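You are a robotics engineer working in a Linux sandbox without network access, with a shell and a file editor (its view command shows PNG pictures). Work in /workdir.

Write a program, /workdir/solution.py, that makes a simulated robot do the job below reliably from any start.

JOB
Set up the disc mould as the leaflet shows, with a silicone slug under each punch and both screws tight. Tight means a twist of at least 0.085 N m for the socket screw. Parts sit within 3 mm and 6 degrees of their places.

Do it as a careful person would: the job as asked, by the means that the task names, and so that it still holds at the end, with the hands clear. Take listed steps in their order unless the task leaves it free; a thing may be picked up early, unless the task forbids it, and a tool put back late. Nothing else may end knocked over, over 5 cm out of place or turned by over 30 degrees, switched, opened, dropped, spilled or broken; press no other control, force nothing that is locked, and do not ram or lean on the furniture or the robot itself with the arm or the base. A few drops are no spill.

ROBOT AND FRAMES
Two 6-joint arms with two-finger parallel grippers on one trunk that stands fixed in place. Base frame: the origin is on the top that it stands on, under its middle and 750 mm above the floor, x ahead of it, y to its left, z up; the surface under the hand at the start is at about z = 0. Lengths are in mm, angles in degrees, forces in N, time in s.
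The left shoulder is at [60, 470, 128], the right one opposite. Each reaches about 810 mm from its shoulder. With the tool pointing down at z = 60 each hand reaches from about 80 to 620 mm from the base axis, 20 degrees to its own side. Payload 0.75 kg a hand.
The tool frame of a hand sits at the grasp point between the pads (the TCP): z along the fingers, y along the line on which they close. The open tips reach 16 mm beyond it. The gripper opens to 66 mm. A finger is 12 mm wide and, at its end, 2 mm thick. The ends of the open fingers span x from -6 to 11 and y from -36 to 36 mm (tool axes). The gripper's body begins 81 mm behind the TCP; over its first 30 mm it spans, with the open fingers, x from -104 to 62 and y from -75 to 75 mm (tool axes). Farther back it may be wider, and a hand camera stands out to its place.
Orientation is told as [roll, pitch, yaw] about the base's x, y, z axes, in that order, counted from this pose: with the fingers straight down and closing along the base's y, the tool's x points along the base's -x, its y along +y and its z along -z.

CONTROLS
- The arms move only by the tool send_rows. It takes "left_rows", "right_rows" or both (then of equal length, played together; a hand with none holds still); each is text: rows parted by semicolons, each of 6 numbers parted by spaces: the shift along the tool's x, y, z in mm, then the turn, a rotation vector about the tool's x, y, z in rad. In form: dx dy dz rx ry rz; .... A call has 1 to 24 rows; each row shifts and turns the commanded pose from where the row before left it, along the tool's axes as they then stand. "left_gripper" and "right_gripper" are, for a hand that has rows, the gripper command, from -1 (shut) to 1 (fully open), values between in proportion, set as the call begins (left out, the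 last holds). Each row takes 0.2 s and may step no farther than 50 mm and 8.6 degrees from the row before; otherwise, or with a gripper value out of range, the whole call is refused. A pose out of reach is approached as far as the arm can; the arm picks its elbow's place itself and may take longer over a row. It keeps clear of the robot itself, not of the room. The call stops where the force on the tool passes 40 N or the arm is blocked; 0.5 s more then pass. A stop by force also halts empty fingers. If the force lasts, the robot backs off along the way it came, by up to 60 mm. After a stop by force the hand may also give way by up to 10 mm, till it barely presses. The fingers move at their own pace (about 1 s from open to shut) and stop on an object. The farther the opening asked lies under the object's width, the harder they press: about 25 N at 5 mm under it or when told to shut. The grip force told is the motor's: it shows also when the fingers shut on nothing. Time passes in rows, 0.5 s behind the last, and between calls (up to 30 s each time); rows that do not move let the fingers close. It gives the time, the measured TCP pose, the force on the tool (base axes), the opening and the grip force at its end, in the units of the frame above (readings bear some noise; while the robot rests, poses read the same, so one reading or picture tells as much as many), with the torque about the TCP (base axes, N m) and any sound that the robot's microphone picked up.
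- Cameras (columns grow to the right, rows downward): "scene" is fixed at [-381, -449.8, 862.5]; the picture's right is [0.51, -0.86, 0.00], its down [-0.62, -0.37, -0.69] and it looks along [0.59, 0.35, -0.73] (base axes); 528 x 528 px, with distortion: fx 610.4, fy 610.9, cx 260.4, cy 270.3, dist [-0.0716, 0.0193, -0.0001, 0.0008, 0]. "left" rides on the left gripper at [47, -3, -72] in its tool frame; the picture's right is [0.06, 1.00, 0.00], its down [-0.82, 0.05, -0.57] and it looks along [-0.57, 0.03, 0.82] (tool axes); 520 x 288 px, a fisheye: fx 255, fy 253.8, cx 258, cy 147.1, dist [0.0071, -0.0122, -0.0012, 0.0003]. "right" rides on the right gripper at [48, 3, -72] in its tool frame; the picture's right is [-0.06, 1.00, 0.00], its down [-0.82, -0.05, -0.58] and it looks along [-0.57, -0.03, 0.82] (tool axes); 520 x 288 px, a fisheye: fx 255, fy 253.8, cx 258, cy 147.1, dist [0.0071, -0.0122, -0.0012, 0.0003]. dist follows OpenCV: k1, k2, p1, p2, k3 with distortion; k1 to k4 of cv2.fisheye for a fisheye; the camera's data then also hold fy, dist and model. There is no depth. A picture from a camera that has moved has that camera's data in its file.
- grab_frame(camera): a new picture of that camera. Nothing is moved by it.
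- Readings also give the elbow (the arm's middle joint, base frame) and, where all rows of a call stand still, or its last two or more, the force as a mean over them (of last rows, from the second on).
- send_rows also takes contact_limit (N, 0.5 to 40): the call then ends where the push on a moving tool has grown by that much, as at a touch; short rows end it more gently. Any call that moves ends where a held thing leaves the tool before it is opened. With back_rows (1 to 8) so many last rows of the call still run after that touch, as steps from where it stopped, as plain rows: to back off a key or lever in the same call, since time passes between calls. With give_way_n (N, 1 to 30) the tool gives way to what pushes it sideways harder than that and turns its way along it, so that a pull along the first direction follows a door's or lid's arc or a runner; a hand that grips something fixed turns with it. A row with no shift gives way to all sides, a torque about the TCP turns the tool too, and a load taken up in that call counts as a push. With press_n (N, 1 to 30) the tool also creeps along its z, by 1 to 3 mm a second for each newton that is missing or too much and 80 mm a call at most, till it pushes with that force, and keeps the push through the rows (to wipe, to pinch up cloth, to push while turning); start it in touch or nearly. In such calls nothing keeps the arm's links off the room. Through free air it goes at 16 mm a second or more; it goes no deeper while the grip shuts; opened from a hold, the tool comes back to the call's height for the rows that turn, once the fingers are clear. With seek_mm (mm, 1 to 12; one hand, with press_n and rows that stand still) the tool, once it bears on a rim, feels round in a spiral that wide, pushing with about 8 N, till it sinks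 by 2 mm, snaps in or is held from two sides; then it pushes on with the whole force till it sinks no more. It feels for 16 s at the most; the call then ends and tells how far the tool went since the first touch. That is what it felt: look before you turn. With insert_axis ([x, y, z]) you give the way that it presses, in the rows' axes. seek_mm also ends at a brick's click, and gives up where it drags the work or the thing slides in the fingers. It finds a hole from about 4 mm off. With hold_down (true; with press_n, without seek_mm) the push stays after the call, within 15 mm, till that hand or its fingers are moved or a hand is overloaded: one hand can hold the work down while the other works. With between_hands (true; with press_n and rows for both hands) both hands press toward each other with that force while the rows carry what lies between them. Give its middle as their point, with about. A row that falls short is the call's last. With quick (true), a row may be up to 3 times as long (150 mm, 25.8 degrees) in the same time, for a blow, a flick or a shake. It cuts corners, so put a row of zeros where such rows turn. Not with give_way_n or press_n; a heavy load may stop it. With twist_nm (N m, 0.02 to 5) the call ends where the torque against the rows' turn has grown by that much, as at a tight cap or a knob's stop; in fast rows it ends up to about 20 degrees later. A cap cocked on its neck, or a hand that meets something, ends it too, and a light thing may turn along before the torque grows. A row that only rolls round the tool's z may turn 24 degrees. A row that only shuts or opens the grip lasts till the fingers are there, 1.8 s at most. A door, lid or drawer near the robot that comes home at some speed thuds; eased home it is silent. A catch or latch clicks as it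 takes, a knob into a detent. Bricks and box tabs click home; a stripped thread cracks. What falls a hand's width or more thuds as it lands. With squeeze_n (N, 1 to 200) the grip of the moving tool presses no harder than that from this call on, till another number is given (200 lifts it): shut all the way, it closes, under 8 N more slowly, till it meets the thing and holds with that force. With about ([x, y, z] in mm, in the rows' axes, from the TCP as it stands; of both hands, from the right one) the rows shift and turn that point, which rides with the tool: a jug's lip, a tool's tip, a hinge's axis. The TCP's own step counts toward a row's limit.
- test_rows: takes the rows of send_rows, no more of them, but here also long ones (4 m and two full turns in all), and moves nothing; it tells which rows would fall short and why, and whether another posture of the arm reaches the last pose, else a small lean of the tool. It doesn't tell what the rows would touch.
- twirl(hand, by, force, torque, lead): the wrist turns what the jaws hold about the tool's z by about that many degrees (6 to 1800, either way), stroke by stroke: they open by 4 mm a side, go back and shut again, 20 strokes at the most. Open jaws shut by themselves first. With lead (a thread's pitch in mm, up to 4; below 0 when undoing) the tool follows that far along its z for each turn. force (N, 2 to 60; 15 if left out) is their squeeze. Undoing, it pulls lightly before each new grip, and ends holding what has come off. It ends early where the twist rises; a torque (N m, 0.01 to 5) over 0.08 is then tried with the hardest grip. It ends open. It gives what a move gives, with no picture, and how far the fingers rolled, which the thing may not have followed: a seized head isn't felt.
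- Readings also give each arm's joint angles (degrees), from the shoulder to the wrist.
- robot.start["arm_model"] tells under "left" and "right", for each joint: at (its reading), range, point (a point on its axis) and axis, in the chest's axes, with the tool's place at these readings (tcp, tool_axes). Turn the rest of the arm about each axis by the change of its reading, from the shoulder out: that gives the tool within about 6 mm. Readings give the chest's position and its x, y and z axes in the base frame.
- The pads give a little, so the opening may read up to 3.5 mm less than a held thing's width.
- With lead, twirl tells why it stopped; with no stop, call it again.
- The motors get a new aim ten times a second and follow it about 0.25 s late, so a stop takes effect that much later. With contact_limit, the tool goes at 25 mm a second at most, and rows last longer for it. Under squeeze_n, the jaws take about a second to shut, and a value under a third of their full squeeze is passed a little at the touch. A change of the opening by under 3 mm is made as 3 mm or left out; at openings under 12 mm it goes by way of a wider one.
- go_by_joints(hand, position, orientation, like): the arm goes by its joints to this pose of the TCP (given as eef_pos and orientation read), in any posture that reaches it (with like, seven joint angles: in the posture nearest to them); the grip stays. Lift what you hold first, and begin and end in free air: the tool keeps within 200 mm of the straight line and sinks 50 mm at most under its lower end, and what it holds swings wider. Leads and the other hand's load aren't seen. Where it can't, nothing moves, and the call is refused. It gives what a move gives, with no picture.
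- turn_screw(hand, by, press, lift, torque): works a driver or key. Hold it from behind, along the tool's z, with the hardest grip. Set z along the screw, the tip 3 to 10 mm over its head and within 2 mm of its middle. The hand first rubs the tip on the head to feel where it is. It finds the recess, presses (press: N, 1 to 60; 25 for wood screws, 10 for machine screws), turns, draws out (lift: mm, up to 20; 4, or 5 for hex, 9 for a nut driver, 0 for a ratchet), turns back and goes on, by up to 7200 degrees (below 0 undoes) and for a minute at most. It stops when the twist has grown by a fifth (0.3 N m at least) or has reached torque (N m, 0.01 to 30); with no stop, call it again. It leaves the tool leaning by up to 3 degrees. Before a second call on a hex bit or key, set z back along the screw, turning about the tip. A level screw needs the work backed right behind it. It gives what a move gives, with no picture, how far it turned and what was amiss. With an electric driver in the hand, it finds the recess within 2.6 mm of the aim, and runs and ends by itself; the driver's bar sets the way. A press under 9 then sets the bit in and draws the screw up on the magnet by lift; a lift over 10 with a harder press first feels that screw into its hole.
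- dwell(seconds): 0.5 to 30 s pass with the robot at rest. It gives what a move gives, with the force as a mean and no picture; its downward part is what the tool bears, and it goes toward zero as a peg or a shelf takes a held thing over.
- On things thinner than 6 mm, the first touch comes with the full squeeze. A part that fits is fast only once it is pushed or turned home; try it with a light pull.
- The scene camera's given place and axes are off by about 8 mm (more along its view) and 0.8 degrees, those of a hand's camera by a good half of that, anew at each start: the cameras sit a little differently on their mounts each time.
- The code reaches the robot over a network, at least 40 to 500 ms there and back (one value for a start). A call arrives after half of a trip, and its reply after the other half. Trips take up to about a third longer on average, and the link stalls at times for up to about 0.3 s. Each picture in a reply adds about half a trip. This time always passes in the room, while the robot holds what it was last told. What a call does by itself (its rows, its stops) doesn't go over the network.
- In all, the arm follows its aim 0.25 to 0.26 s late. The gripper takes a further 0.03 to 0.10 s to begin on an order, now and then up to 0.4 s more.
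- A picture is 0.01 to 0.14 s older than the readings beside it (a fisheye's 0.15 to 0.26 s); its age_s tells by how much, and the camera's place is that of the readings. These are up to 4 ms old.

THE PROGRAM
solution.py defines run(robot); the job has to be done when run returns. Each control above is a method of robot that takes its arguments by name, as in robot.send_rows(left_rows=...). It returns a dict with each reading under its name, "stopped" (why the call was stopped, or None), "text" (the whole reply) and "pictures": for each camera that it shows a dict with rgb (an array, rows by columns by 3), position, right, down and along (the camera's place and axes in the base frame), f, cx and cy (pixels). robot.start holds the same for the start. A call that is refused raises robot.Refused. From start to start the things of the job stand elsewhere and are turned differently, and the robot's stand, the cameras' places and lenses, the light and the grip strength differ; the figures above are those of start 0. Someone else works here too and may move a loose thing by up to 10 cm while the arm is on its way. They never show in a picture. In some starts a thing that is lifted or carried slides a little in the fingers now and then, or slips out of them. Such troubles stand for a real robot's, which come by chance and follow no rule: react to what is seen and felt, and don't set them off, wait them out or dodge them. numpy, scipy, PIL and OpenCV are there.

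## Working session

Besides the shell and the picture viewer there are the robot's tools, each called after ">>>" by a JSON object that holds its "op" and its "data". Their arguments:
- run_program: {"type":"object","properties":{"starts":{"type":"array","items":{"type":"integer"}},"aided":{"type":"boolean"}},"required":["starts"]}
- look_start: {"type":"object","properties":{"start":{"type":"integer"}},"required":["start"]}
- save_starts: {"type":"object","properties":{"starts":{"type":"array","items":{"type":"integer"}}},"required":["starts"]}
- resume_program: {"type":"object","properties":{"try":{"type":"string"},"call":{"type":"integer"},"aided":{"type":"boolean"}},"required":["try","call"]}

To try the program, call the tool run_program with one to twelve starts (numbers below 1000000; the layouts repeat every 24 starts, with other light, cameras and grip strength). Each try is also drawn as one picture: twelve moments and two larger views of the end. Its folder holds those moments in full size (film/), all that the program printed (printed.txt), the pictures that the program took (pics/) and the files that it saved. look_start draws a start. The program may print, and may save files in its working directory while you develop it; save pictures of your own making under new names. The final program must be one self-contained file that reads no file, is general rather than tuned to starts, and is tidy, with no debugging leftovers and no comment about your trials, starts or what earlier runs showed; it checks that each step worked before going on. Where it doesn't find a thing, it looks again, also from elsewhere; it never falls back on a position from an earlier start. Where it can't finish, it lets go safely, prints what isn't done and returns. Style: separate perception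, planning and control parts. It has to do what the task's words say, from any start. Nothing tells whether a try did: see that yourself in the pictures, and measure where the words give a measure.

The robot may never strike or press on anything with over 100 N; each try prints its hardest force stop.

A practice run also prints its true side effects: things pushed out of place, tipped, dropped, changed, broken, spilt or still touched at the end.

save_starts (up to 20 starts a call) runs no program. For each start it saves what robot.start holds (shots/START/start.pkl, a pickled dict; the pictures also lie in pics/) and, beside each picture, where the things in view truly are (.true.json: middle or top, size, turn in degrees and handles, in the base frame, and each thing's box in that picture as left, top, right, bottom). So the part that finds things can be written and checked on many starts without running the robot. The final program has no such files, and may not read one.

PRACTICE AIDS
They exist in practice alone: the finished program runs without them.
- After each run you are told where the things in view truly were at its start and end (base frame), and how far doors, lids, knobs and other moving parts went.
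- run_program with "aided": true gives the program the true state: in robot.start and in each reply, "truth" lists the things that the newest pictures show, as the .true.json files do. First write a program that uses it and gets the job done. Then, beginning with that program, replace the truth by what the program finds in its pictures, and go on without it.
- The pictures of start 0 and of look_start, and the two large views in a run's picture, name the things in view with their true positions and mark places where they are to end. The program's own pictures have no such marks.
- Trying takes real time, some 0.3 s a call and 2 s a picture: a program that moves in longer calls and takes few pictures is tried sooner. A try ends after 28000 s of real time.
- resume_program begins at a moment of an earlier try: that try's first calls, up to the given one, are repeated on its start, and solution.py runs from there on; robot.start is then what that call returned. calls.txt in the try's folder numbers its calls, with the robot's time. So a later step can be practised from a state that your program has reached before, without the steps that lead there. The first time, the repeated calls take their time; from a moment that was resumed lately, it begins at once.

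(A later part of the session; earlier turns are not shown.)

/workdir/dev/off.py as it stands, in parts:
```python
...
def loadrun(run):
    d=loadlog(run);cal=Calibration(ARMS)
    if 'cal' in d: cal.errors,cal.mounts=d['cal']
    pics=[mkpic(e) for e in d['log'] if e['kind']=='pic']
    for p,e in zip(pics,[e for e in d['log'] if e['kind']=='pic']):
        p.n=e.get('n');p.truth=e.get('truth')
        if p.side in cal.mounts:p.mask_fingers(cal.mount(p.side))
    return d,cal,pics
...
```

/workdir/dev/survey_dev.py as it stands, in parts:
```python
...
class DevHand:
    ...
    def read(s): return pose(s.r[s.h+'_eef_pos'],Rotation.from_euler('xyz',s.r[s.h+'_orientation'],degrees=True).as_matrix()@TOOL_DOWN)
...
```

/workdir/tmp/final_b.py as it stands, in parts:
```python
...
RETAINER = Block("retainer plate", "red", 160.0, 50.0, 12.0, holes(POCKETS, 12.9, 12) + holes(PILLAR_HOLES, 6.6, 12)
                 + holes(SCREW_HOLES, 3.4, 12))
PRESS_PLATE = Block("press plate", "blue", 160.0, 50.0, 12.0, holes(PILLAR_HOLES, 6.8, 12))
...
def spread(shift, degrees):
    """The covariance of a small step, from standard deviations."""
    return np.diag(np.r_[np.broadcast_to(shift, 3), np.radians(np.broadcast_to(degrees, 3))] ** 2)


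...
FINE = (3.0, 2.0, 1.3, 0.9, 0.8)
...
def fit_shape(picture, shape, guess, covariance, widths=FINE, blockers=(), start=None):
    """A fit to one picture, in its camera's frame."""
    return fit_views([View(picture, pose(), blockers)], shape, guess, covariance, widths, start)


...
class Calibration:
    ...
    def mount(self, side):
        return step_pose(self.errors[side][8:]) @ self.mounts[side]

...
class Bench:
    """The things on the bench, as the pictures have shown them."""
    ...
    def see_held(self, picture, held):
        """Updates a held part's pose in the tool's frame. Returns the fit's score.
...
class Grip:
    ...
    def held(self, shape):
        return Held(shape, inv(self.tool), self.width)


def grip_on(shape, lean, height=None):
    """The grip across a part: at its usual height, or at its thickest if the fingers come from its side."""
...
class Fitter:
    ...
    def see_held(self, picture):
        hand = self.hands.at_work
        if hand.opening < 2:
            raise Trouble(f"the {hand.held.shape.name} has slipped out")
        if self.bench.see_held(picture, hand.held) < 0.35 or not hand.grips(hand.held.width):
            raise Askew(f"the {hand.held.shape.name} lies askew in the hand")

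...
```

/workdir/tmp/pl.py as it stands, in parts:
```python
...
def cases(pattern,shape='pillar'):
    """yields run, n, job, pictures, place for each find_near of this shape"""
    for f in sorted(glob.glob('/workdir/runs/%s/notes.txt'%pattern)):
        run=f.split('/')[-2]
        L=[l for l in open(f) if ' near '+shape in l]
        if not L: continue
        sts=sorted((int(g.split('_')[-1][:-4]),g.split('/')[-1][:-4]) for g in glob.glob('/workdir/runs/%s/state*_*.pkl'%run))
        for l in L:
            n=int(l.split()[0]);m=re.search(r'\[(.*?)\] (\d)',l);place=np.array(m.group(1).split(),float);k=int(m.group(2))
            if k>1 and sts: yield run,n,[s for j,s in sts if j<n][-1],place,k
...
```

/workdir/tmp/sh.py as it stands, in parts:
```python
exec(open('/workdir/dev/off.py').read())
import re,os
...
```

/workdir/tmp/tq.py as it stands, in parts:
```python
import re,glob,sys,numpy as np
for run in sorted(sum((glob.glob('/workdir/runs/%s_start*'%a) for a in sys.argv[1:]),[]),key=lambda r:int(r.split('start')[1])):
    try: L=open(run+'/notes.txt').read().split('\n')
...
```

```bash
cd /workdir
ls runs/044_start99/film runs/044_start99/pics | tail -30; tail -3 runs/044_start99/calls.txt | cut -c1-200; cat tmp/ml.py; cat src/24_find.py
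```

```text
921_right.json
921_right.png
924_right.json
924_right.png
926_right.json
926_right.png
944_right.json
944_right.png
948_right.json
948_right.png
950_right.json
950_right.png
956_right.json
956_right.png
959_right.json
959_right.png
962_right.json
962_right.png
977_right.json
977_right.png
980_right.json
980_right.png
983_right.json
983_right.png
987_right.json
987_right.png
989_right.json
989_right.png
997_right.json
997_right.png
1058 1348.0 s grab_frame
1059 1361.8 s send_rows
1060 1363.5 s send_rows
# usage: ml.py RUN:a-b[,RUN:a-b] [cols] [zoom] : montage of logged pictures
import sys,pickle,cv2,numpy as np
cols=int(sys.argv[2]) if len(sys.argv)>2 else 3; zoom=len(sys.argv)>3
ims=[]
for spec in sys.argv[1].split(','):
    run,r=spec.split(':');a,b=map(int,r.split('-'))
    d=pickle.load(open('/workdir/runs/%s/log.pkl'%run,'rb'))
    for e in d['log']:
        if e['kind']=='pic' and a<=e['n']<=b:
            im=cv2.cvtColor(np.asarray(e['pic']['rgb'],np.uint8),cv2.COLOR_RGB2BGR)
            if zoom: im=cv2.resize((255*(im[60:170,205:315]/255.)**0.6).astype(np.uint8),None,fx=3,fy=3,interpolation=cv2.INTER_CUBIC)
            cv2.putText(im,'%s %d'%(run[-3:],e['n']),(5,18),0,0.6,(0,255,255),2);ims.append(im)
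while len(ims)%cols: ims.append(0*ims[0])
cv2.imwrite('/workdir/tmp/v.png',np.vstack([np.hstack(ims[k:k+cols]) for k in range(0,len(ims),cols)]));print(len(ims))


# ======================================================================================================
# Perception: finding things anywhere in a picture
# ======================================================================================================

BENCH_LOW, BENCH_HIGH = np.array([-130.0, -560.0]), np.array([520.0, 560.0])


def tints(rgb):
    """Red against green, blue against green (both logarithmic), and green."""
    logs = np.log(np.maximum(rgb, 0) + 8)
    return logs[..., 0] - logs[..., 1], logs[..., 2] - logs[..., 1], rgb[..., 1]


def has_colour(rgb, colour):
    red, blue, green = tints(rgb)
    neutral = (np.abs(red) < 0.13) & (np.abs(blue) < 0.16)
    mat = (red < -0.09) & (blue < 0.1)
    return {"mat": mat,
            "mat or its sheen": mat | ((red < 0.03) & (np.abs(blue) < 0.16) & (green < 140)),
            "steel": neutral & (green > 45),
            "white": neutral & (green > 115),
            "red": red > 0.3,
            "blue": (red < -0.25) & (blue > 0.08),
            "brass": (red > -0.06) & ((blue < -0.25) | (green > 200)),
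            "beige": (red > -0.06) & (red < 0.3) & (blue < 0.0) & (green > 70),
            "dark": neutral & (green < 60),
            "black": (np.abs(red) < 0.25) & (np.abs(blue) < 0.3)}[colour]


class Overhead:
    """A picture redrawn as a map of one level over the bench. Rows run along x and columns along y."""

    def __init__(self, picture, camera, level, cell):
        reach = 1.7 * (camera[2, 3] - level)
        low, high = np.maximum(camera[:2, 3] - reach, BENCH_LOW), np.minimum(camera[:2, 3] + reach, BENCH_HIGH)
        x, y = np.meshgrid(*[np.arange(a, max(b, a + 20), cell) for a, b in zip(low, high)], indexing="ij")
        self.eye, self.cell, self.points = camera[:3, 3], cell, np.dstack([x, y, np.full(x.shape, level)])
        pixels = picture.project(carry(inv(camera), self.points))
        self.rgb = picture.sample(pixels)
        self.valid = picture.shows(pixels) & (norm(self.points[..., :2] - camera[:2, 3], axis=2) < reach)

    def edge_field(self, blur):
        """Edges as vectors of doubled angle and of length up to one, so that light and dark may be either way."""
        along_x, along_y = (cv2.Sobel(self.rgb, -1, *order, scale=0.125) for order in ((0, 1), (1, 0)))
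        xx, xy, yy = ((a * b).sum(2) for a, b in ((along_x, along_x), (along_x, along_y), (along_y, along_y)))
        weight = cv2.erode(self.valid.astype(np.float32), np.ones((3, 3))) / (xx + yy + 6.0 ** 2)
        return [cv2.GaussianBlur(part * weight, (0, 0), blur) for part in (xx - yy, 2 * xy)]

    def peaks(self, values, least, count):
        """The cells of the highest local maxima."""
        cells = np.argwhere((values > least) & (values == cv2.dilate(values, np.ones((7, 7)))))
        return sorted(map(tuple, cells), key=lambda cell: -values[cell])[:count]

    def matches(self, shape, count, blur=0.7):
        """The upright poses at which the edges of the shape's top match best."""
        field_parts, valid = self.edge_field(blur), self.valid.astype(np.float32)
        points, tangents = shape.top_edges()
        half = int(norm(points[:, :2], axis=1).max() / self.cell) + 2
        best, best_yaw = np.zeros(valid.shape, np.float32), np.zeros(valid.shape)
        for yaw in np.arange(0.0, 360.0 if shape is BOLSTER else 180.0, 4.0) if isinstance(shape, Block) else [0.0]:
            cells = np.round(carry(flat_pose(0, 0, yaw), points)[:, :2] / self.cell).astype(int) + half
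            doubled = 2 * (np.arctan2(tangents[:, 1], tangents[:, 0]) + np.radians(yaw + 90))
            sums = []
            for image, weights in zip([*field_parts, valid], (np.cos(doubled), np.sin(doubled), 1.0)):
                kernel = np.zeros((2 * half + 1, 2 * half + 1), np.float32)
                np.add.at(kernel, tuple(cells.T), weights)
                sums.append(cv2.filter2D(image, -1, kernel / len(points), borderType=cv2.BORDER_CONSTANT))
            score = (sums[0] + sums[1]) / np.maximum(sums[2], 0.7)
            best, best_yaw = np.maximum(best, score), np.where(score > best, yaw, best_yaw)
        return [flat_pose(*self.points[cell][:2], best_yaw[cell], self.points[cell][2] - shape.height)
                for cell in self.peaks(best, 0.22, count)]


def colour_share(picture, points, colour, blockers=()):
    """The share of these points, given in the camera's frame, that show a colour; None if too few are in sight."""
    pixels = picture.project(points)
    seen = picture.shows(pixels) & ~hidden_by(blockers, points, np.zeros(3))
    return has_colour(picture.sample(pixels[seen][None]), colour).mean() if seen.sum() > 5 else None


def has_its_colour(picture, shape, camera_part, blockers):
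    return (colour_share(picture, carry(camera_part, shape.face()), shape.colour, blockers) or 0) > 0.5


def axis_of(shape):
    return line(UP, UP * (shape.height - 1), 16)[0]


def is_not_mat(picture, shape, camera_part, blockers):
    """The test for a part that is seen from the side, where it has lights and shades."""
    mat = colour_share(picture, carry(camera_part, axis_of(shape)), "mat", blockers)
    return mat is not None and mat < 0.5


def looks_like(picture, shape, camera_part, blockers):
    """Whether a thing's top has its colour, with the mat around it."""
    around = colour_share(picture, carry(camera_part, shape.surround(9)), "mat or its sheen",
                          [*blockers, Thing(shape, camera_part)])
    return has_its_colour(picture, shape, camera_part, blockers) and (around is None or around > 0.5)


def find_loose(picture, camera, shape, others, rough=False):
    """Fits of all things of one shape that stand on the mat, the best first. Rough is for an uncalibrated arm."""
    flat = isinstance(shape, Block)
    cell = 2.5 if flat else float(np.clip((camera[2, 3] - shape.height) / 220, 0.7, 1.3))
    blockers, found = [other.seen_from(camera) for other in others], []
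    for guess in Overhead(picture, camera, shape.height, cell).matches(shape, 5 if flat else 14):
        taken = others + [Thing(shape, camera @ fit.pose) for fit in found]
        if any(thing.shape.distance(carry(inv(thing.pose), guess[None, :3, 3] + 5 * UP))[0] < 7 for thing in taken):
            continue
        guess = inv(camera) @ guess
        if not looks_like(picture, shape, guess, blockers):
            continue
        covariance = spread_in(inv(guess), spread(9, 3)) if rough else spread((3, 3, 1.5), (0.4, 0.4, 3))
        starts = [pose(), flat_pose(0, 0, 180)] if shape is BOLSTER else [pose()]
        fit = max((fit_around(picture, shape, guess @ start, covariance, star(4, 4) if rough else [pose()],
                              COARSE if flat else FINE, blockers) for start in starts), key=lambda fit: fit.score)
        if fit.score > (0.72 if flat else 0.58) and fit.seen > 0.5 and looks_like(picture, shape, fit.pose, blockers):
            found.append(fit)
    return sorted(found, key=lambda fit: -fit.score)


def paper_rim(picture, camera, others):
    """Points of the bench at which, going ahead, the mat gives way to paper."""
    view = Overhead(picture, camera, 0.0, 3.0)
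    paper, mat = (has_colour(view.rgb, colour) & view.valid for colour in ("white", "mat"))
    paper |= has_colour(view.rgb, "beige") & (view.rgb[..., 1] > 170) & view.valid
    rim = np.roll(paper, -1, 0) & paper & ~np.roll(paper, 1, 0) & (np.roll(mat, 2, 0) | np.roll(mat, 4, 0))
    points = view.points[rim & (view.points[..., 0] > 180)]
    return points[~hidden_by(others, points, view.eye, 9.0)]


def fit_leaflet(rim):
    """The leaflet on its stand, which leans back from the longest straight part of the rim; None if there is none."""
    best = (25, None, None)
    for yaw in np.arange(-50.0, 50.0, 1.5):
        points = carry(flat_pose(0, 0, -yaw), rim)
        bins = np.clip(points[:, 0] / 3, 0, 400).astype(int)
        counts = np.convolve(np.bincount(bins, minlength=4), np.ones(4), "same")
        if counts.max() > best[0]:
            best = (counts.max(), yaw, points[np.abs(points[:, 0] - 3 * counts.argmax()) < 8])
    _, yaw, points = best
    if yaw is None:
        return None
    first, last = np.percentile(points[:, 1], (1, 99))
    width = max(last - first, 2 * LEAFLET_WIDTH - (last - first)) + 30
    foot = flat_pose(0, 0, yaw) @ pose((np.median(points[:, 0]), (first + last) / 2, 0))
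    return Thing(Block("leaflet", "white", 80.0, width, LEAFLET_HEIGHT),
                 foot @ pose(rotation=turn((0, np.radians(LEAFLET_LEAN), 0))) @ pose((40, 0, 0)))
```

View /workdir/runs/044_start99/film.png

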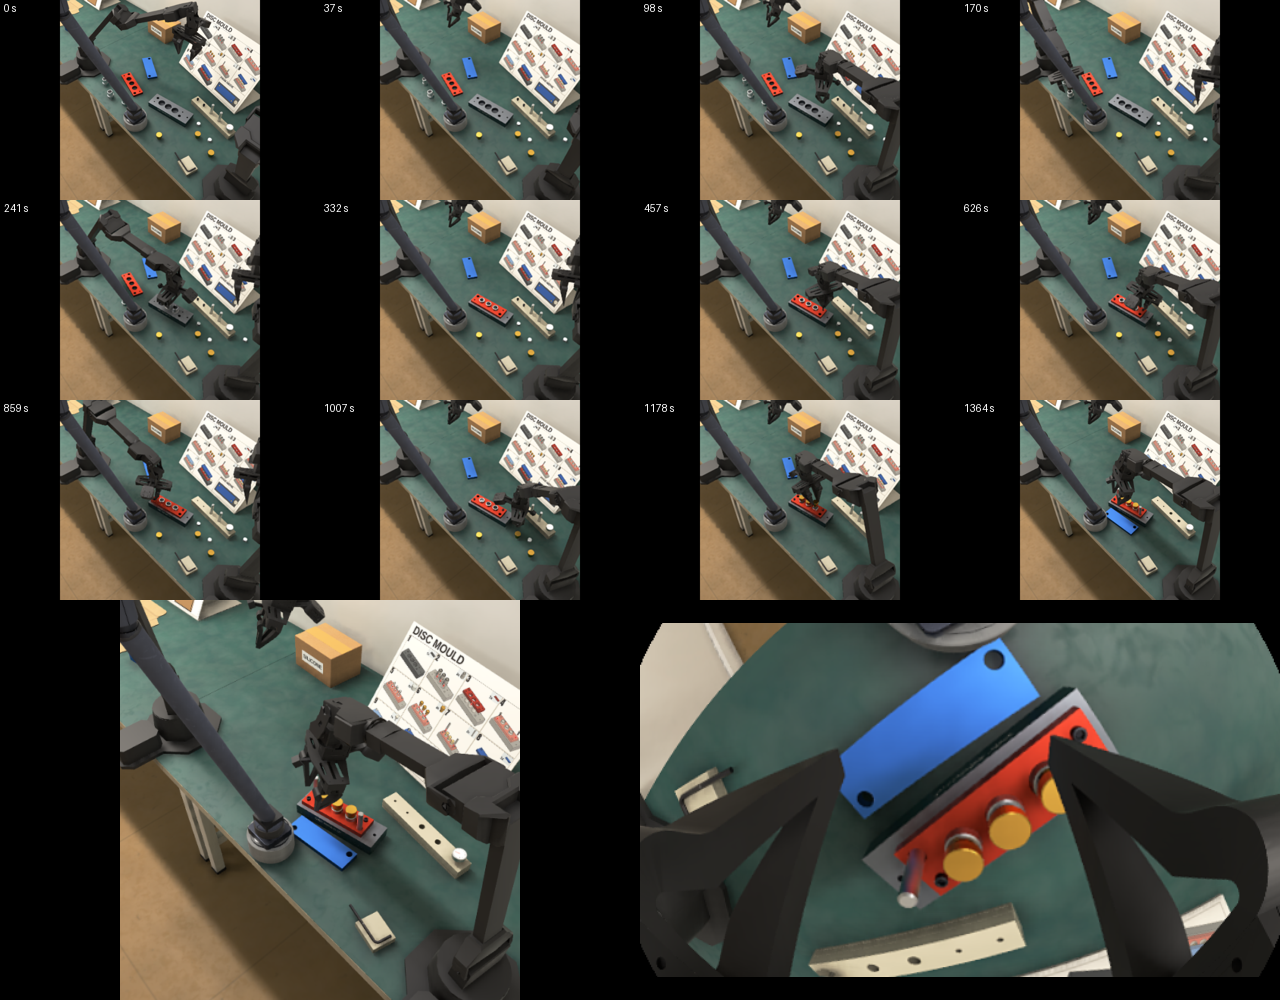

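```bash
cd /workdir; sed -n 60,201p src/20_picture.py
```

```text
    def edges_across(self, pixels, normals, reach, keep=3):
        """Offsets along the normals, and strengths (0 to 1), of the strongest edges near each pixel."""
        offsets = np.arange(-np.ceil(reach) - 1, np.ceil(reach) + 1.01, 0.5)
        tangents = normals[:, ::-1] * (1, -1)
        profile = np.mean([self.sample((pixels + side * tangents)[:, None] + offsets[:, None] * normals[:, None])
                           for side in (-1, 0, 1)], axis=0)
        slope = norm(profile[:, 2:] - profile[:, :-2], axis=2)
        before, here, after = slope[:, :-2], slope[:, 1:-1], slope[:, 2:]
        peaks = np.where((here > before) & (here >= after), here, 0)
        within = np.clip(0.5 * (before - after) / np.minimum(before - 2 * here + after, -1e-6), -0.5, 0.5)
        best = np.argsort(-peaks, axis=1)[:, :keep]
        strength = np.take_along_axis(peaks, best, 1) ** 2
        return offsets[2:-2][best] + 0.5 * np.take_along_axis(within, best, 1), strength / (strength + 7.0 ** 2)


@dataclass
class Fit:
    """A part's pose, how well its edges match and what share of them is seen.

    The information is that of a small step in the part's own frame.
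    """
    pose: np.ndarray
    score: float = 0.0
    seen: float = 0.0
    information: np.ndarray = field(default_factory=lambda: np.zeros((6, 6)))
    points: int = 0

    @property
    def support(self):
        """How many more edge points match than would by chance."""
        return self.points * (self.score - 0.45)


def spread(shift, degrees):
    """The covariance of a small step, from standard deviations."""
    return np.diag(np.r_[np.broadcast_to(shift, 3), np.radians(np.broadcast_to(degrees, 3))] ** 2)


def adjoint(a_b):
    """Maps a small step in frame b to the same motion as a step in frame a."""
    rotation = a_b[:3, :3]
    return np.block([[rotation, np.cross(a_b[:3, 3], rotation.T).T], [np.zeros((3, 3)), rotation]])


def spread_in(a_b, covariance):
    """A covariance given in frame b, seen in frame a."""
    return adjoint(a_b) @ covariance @ adjoint(a_b).T


def pixels_and_normals(picture, camera_part, points, tangents):
    pixels = picture.project(carry(camera_part, points))
    along = picture.project(carry(camera_part, points + 0.1 * tangents)) - pixels
    return pixels, along[:, ::-1] * (1, -1) / (norm(along, axis=1, keepdims=True) + 1e-12)


def visible_edges(picture, shape, camera_part, blockers):
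    """The shape's edge points that the picture shows, their pixels and normals, and their share of all its edges."""
    points, tangents = shape.edges(inv(camera_part)[:3, 3])
    pixels, normals = pixels_and_normals(picture, camera_part, points, tangents)
    seen = picture.shows(pixels) & ~hidden_by(blockers, carry(camera_part, points), np.zeros(3))
    return points[seen], pixels[seen], normals[seen], seen.sum() / max(len(seen), 1)


COARSE = (7.0, 5.0, 3.5, 2.2, 1.4, 1.0, 0.8)
FINE = (3.0, 2.0, 1.3, 0.9, 0.8)


@dataclass
class View:
    """A picture with its camera's pose in some frame. Blockers are things in the camera's frame that hide edges."""
    picture: Picture
    camera: np.ndarray
    blockers: list


class Edges:
    """The edges that a view shows within about a width, in pixels, of those of a shape at a pose."""

    NUDGES = np.array([0.01] * 3 + [1e-4] * 3)

    def __init__(self, view, shape, at, width):
        self.picture, self.frame, self.width = view.picture, inv(view.camera), width
        edges = visible_edges(self.picture, shape, self.frame @ at, view.blockers)
        self.points, self.pixels, self.normals, self.seen = edges
        self.usable = len(self.points) >= 10
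        if self.usable:
            self.offsets, self.strength = self.picture.edges_across(self.pixels, self.normals, max(3.0, 2 * width))
            self.slopes = np.stack([self.slide(at @ step_pose(step)) for step in np.diag(self.NUDGES)], 1) / self.NUDGES

    def slide(self, at):
        return ((self.picture.project(carry(self.frame @ at, self.points)) - self.pixels) * self.normals).sum(1)

    def pull(self, at):
        """The information and the pull that these edges have on a step from this pose."""
        misses = self.offsets - self.slide(at)[:, None]
        weights = self.strength * np.exp(-0.5 * (misses / self.width) ** 2)
        weights /= (weights.sum(1, keepdims=True) + 0.15) * (1.5 * self.width) ** 2
        return self.slopes.T @ (self.slopes * weights.sum(1)[:, None]), self.slopes.T @ (weights * misses).sum(1)

    def matches(self, at):
        return (self.strength * np.exp(-0.5 * (self.offsets - self.slide(at)[:, None]) ** 2)).max(1)


def fit_views(views, shape, guess, covariance, widths=FINE, start=None):
    """Moves a shape from its guessed pose until its edges lie on those of the views, searching ever more narrowly.

    The covariance tells how far the guess may be off.
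    """
    current, prior = guess if start is None else start, inv(covariance)
    for width in widths:
        found = [edges for edges in (Edges(view, shape, current, width) for view in views) if edges.usable]
        if not found:
            return Fit(current)
        for _ in range(3):
            information, pull = map(sum, zip(*(edges.pull(current) for edges in found)))
            pull = pull - prior @ step_of(inv(guess) @ current)
            current = current @ step_pose(np.linalg.solve(information + prior, pull))
    matches = np.hstack([edges.matches(current) for edges in found])
    return Fit(current, matches.mean(), sum(edges.seen for edges in found), information, len(matches))


def fit_shape(picture, shape, guess, covariance, widths=FINE, blockers=(), start=None):
    """A fit to one picture, in its camera's frame."""
    return fit_views([View(picture, pose(), blockers)], shape, guess, covariance, widths, start)


def fit_around(picture, shape, guess, covariance, offsets, widths=FINE, blockers=()):
    """The best fit among those that start from these offsets of the guess, given in the part's frame."""
    fits = [fit_shape(picture, shape, guess, covariance, widths, blockers, guess @ offset) for offset in offsets]
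    return max(fits, key=lambda fit: fit.score * min(fit.seen, 0.5))


def star(radius, count=6):
    """No shift, and shifts of this length in all level directions."""
    return [pose()] + [pose(shift) for shift in ring(0, 0, 0, radius, count)[0]]


def fit_resting(picture, camera, thing, covariance, offsets, widths, blockers, shape=None):
    """Fits a thing of the base frame. Covariance and offsets are given in level axes at its middle."""
    level = inv(thing.pose) @ pose(thing.middle)
    return fit_around(picture, shape or thing.shape, inv(camera) @ thing.pose, spread_in(level, covariance),
                      [level @ offset @ inv(level) for offset in offsets], widths, blockers)
```

```bash
cd /workdir; cat dev/e26.py; cat tmp/ed.py; grep -n "take.*plate" -A4 runs/038_start65/notes.txt | cut -c1-170
```

```text
# forced drops (dev experiment): exercise the recovery. Screws are not turned here.
SAVED=set();PLAN={};RNG=None;NOTE=[]
def checkpoint(job,step,trouble):
    robot=job.hands.of['left'].robot;k=leaflet_steps().index(step);robot.tag='%d %s'%(k,step)
    if not trouble:
        name='state%d_%d.pkl'%(k,robot.n);save_state(job,robot,name)
        if k not in SAVED and k%4==1: finish(job,robot)
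        SAVED.add(k)
    if trouble and 'suit its seat' not in str(trouble): NOTE.append('%d:%s'%(k,str(trouble).replace('the ','')[:22]))
def finish(job,robot): dump(robot,cal=(job.bench.calibration.errors,job.bench.calibration.mounts),B=job.bench.mould and job.bench.mould.pose)
_travel=Hands.travel
def travel(self,tool,obstacles=()):
    hand=self.at_work
    k=int(hand.robot.tag.split()[0] or 0)
    if hand.held and k in PLAN:
        if PLAN.pop(k)<0: raise Askew('FORCED')
        held=hand.held;sh=held.shape;B=self.bench;sp=Space(hand.side,B.things(),held.width+10);best=(99,None);want=RNG.uniform(1,9)
        for _ in range(1500):
            tilt={SLUG:50,INSERT:50}.get(sh,32);yaw=RNG.choice([0,180])+RNG.normal(0,30)
            P=B.mould.pose@resting(sh,(RNG.uniform(-70,70),RNG.choice([-1,1])*RNG.uniform(36,62),0),yaw,tilt)@flat_pose(0,0,RNG.choice([0,180,90,270,45,135,225,315]))
            P=shifted(P,UP*2.5);gap=gaps_to(B.things()+list(MAST),carry(P,sh.skin())).min()
            if gap>1 and abs(gap-want)<best[0] and BOLSTER.distance(carry(inv(B.mould.pose)@P,sh.skin())).min()<16 and np.isfinite(strain(sp,raised(P@inv(held.pose),(0,10,25,50)))): best=(abs(gap-want),P,gap)
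        if best[1] is None: note('NO WALL PLACE');return _travel(self,tool,obstacles)
        T=best[1]@inv(held.pose);_travel(self,shifted(T,UP*50));hand.slide(T,8)
        note('FORCED DROP',sh.name,best[2],carry(hand.tool,held.place))
        hand.set_opening(held.width+10);hand.rise(50);hand.set_opening(0)
        raise Trouble('DROP')
    _travel(self,tool,obstacles)
Hands.travel=travel
def run(robot):
    global RNG
    import traceback
    robot=Spy(robot);job=Job(robot);S=leaflet_steps();robot.tag='0'
    RNG=np.random.default_rng(int(abs(robot.start['right_eef_pos'][0]*100+robot.start['left_eef_pos'][1]*10)))
    ks=lambda sh:[k for k,s in enumerate(S) if s.action=='set in' and s.seat.shape is sh]
    PLAN[ks(SCREW)[1]]=PLAN[ks(PILLAR)[0]]=0;PLAN[ks(PILLAR)[1]]=RNG.choice([0,-1]);PLAN[ks(SCREW)[0]]=PLAN[ks(THERMOMETER)[0]]=-1
    job.done|={s for s in S if s.action in('start','tighten') or (s.seat and s.seat.shape in(PRESS_PLATE,SLUG,PUNCH))};job.ATTEMPTS=10
    try:
        while job.open_steps:
            try: job.work()
            except Trouble as e:
                note('END',e);NOTE.append('END');st=job.open_steps[0]
                job.stand_down();job.done.add(st);job.fitter.was_at_seat=False
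                if st.seat is None or st.seat.shape in(INSERT,RETAINER): break
                if st.seat.shape is SLUG: job.done|={s for s in S if s.seat and s.seat.shape is PUNCH and s.seat.place==st.seat.place}
        job.stand_down()
    except Exception: note(traceback.format_exc());NOTE.append('CRASH '+robot.tag)
    finally: finish(job,robot);print(' '.join(NOTE)[:400])
def _p(p): return p if p.startswith('/') else '/workdir/src/'+p
def sub(p,a,b):
    p=_p(p);s=open(p).read()
    assert s.count(a)==1,(p,a,s.count(a))
    open(p,'w').write(s.replace(a,b))
def cut(p,a,b,new=''):
    p=_p(p);s=open(p).read();i=s.index(a);j=s.index(b,i) if b else len(s);open(p,'w').write(s[:i]+new+s[j:])
129: 239  take retainer plate left 0 180 [156.03 208.19   0.  ] 0
130- 243   spare retainer plate 0.96 0.70 [ 0.51 -0.41 -0.45 -0.06  0.06  0.13]
131- 245   spare retainer plate 0.96 0.71 [-0.22 -0.3  -0.25 -0.05  0.06  0.04]
132- 249   shut 49.4 32.5 [ 0.01 -0.15  0.85]
133- 251   held 0.94 0.68 [-0.3  -0.02 -0.18 -0.07 -0.31  0.13] slid 0.94 [-0.3  -0.02 -0.2  -0.08 -0.3   0.13] 49.4 
--
224: 454  take retainer plate left 0 0 [163.09 -33.04  28.  ] 0
225- 458   spare retainer plate 0.91 0.35 [ 0.39 -0.12 -0.11  0.03  0.02 -0.3 ]
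226- 460   spare retainer plate 0.92 0.33 [-0.04 -0.1   0.07  0.03  0.02  0.04]
227- 469   shut 49.4 33.0 [ 0.5   0.27 -0.05]
228- 470 twisted -1
--
255: 610  take retainer plate left 0 0 [163.09 -33.04  28.  ] 0
256- 614   spare retainer plate 0.87 0.42 [0.86 0.82 0.11 0.02 0.09 0.51]
257- 616   spare retainer plate 0.88 0.40 [-0.1  -0.37 -0.22 -0.    0.05  0.05]
258- 625   shut 49.4 33.0 [ 0.8  -1.8  -0.02]
259- 626 twisted -1
--
501:1082  take press plate left 0 180 [263.7  192.07   0.  ] 0
502-1086   spare press plate 0.96 0.64 [ 0.88 -0.67 -1.14 -0.05 -0.    0.12]
503-1088   spare press plate 0.95 0.64 [ 0.33 -0.35 -0.26 -0.08 -0.    0.04]
504-1093   shut 49.4 32.7 [-0.35  0.64 -0.5 ]
505-1095   held 0.93 0.57 [ 0.42  0.01 -0.34 -0.31 -0.26 -0.28] slid 0.94 [ 0.82 -0.   -0.45 -0.24 -0.35 -0.29] 49.4 
```

```bash
cd /workdir; cat > tmp/chir.py <<'E'
exec(open('/workdir/dev/off.py').read())
def note(*a):pass
DEG=1
import re
from multiprocessing import Pool
def one(run):
    out=[]
    try: L=open('/workdir/runs/%s/notes.txt'%run).read().split('\n');d,cal,pics=loadrun(run)
    except Exception: return out
    P={p.n:p for p in pics};cur=None
    for l in L:
        m=re.match(r'\s*\d+\s+take (retainer|press) plate (\w+) (-?\d+)',l)
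        if m: cur=(RETAINER if m.group(1)=='retainer' else PRESS_PLATE,int(m.group(3)));first=True
        elif ' take ' in l: cur=None
        m=re.match(r'\s*(\d+)\s+held',l)
        if m and cur and first:
            first=False;p=P.get(int(m.group(1)));sh=cur[0];held=grip_on(sh,cur[1]).held(sh);b=Bench(cal);s=b.see_held(p,held)
            g=inv(cal.mount(p.side))@held.pose;mir=replace(sh,holes=tuple((x,-y,r) for x,y,r in sh.holes))
            f=[fit_shape(p,x,g,spread(.2,.2),FINE[-2:]) for x in(sh,mir)]
            out.append((run,sh.name[:3],cur[1],s,f[0].support-f[1].support,f[0].score-f[1].score))
    return out
runs=[r.split('/')[-1] for a in sys.argv[1:] for r in sorted(glob.glob('/workdir/runs/%s_start*'%a))]
with Pool(6) as pool: R=sum(pool.map(one,runs),[])
for n in('ret','pre'):
    print(n,sorted(round(float(r[4]),1) for r in R if r[1]==n))
    print(n,sorted(round(float(r[5]),3) for r in R if r[1]==n)[:10])
E
nproc; time python tmp/chir.py 034 037 038 041 042
```

```text
2
ret [28.1, 29.4, 30.2, 31.1, 31.1, 31.2, 31.2, 31.3, 31.3, 31.4, 31.4, 31.6, 31.6, 31.7, 31.7, 31.7, 31.8, 31.8, 31.9, 31.9, 32.0, 32.0, 32.0, 32.1, 32.1, 32.2, 32.3, 32.3, 32.4, 32.4, 32.4, 32.4, 32.5, 32.5, 32.5, 32.6, 32.8, 32.8, 32.9, 32.9, 32.9, 32.9, 32.9, 33.0, 33.0, 33.0, 33.0, 33.1, 33.1, 33.3, 33.3, 33.4, 33.4, 33.5, 33.5, 33.6, 33.7, 33.9]
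ret [0.13, 0.136, 0.136, 0.142, 0.142, 0.143, 0.143, 0.144, 0.144, 0.144]
pre [17.0, 17.5, 18.3, 18.6, 18.8, 19.0, 19.2, 19.2, 19.3, 19.3, 19.4, 19.6, 19.7, 19.9, 20.0, 20.2, 20.4, 20.5, 20.5, 20.8, 20.9, 21.0, 21.0, 21.0, 21.1, 21.2, 21.2, 21.2, 21.2, 21.3, 21.3, 21.5, 21.7]
pre [0.175, 0.179, 0.19, 0.194, 0.195, 0.198, 0.199, 0.199, 0.2, 0.2]
real	0m29.456s
user	0m49.882s
sys	0m6.440s
```

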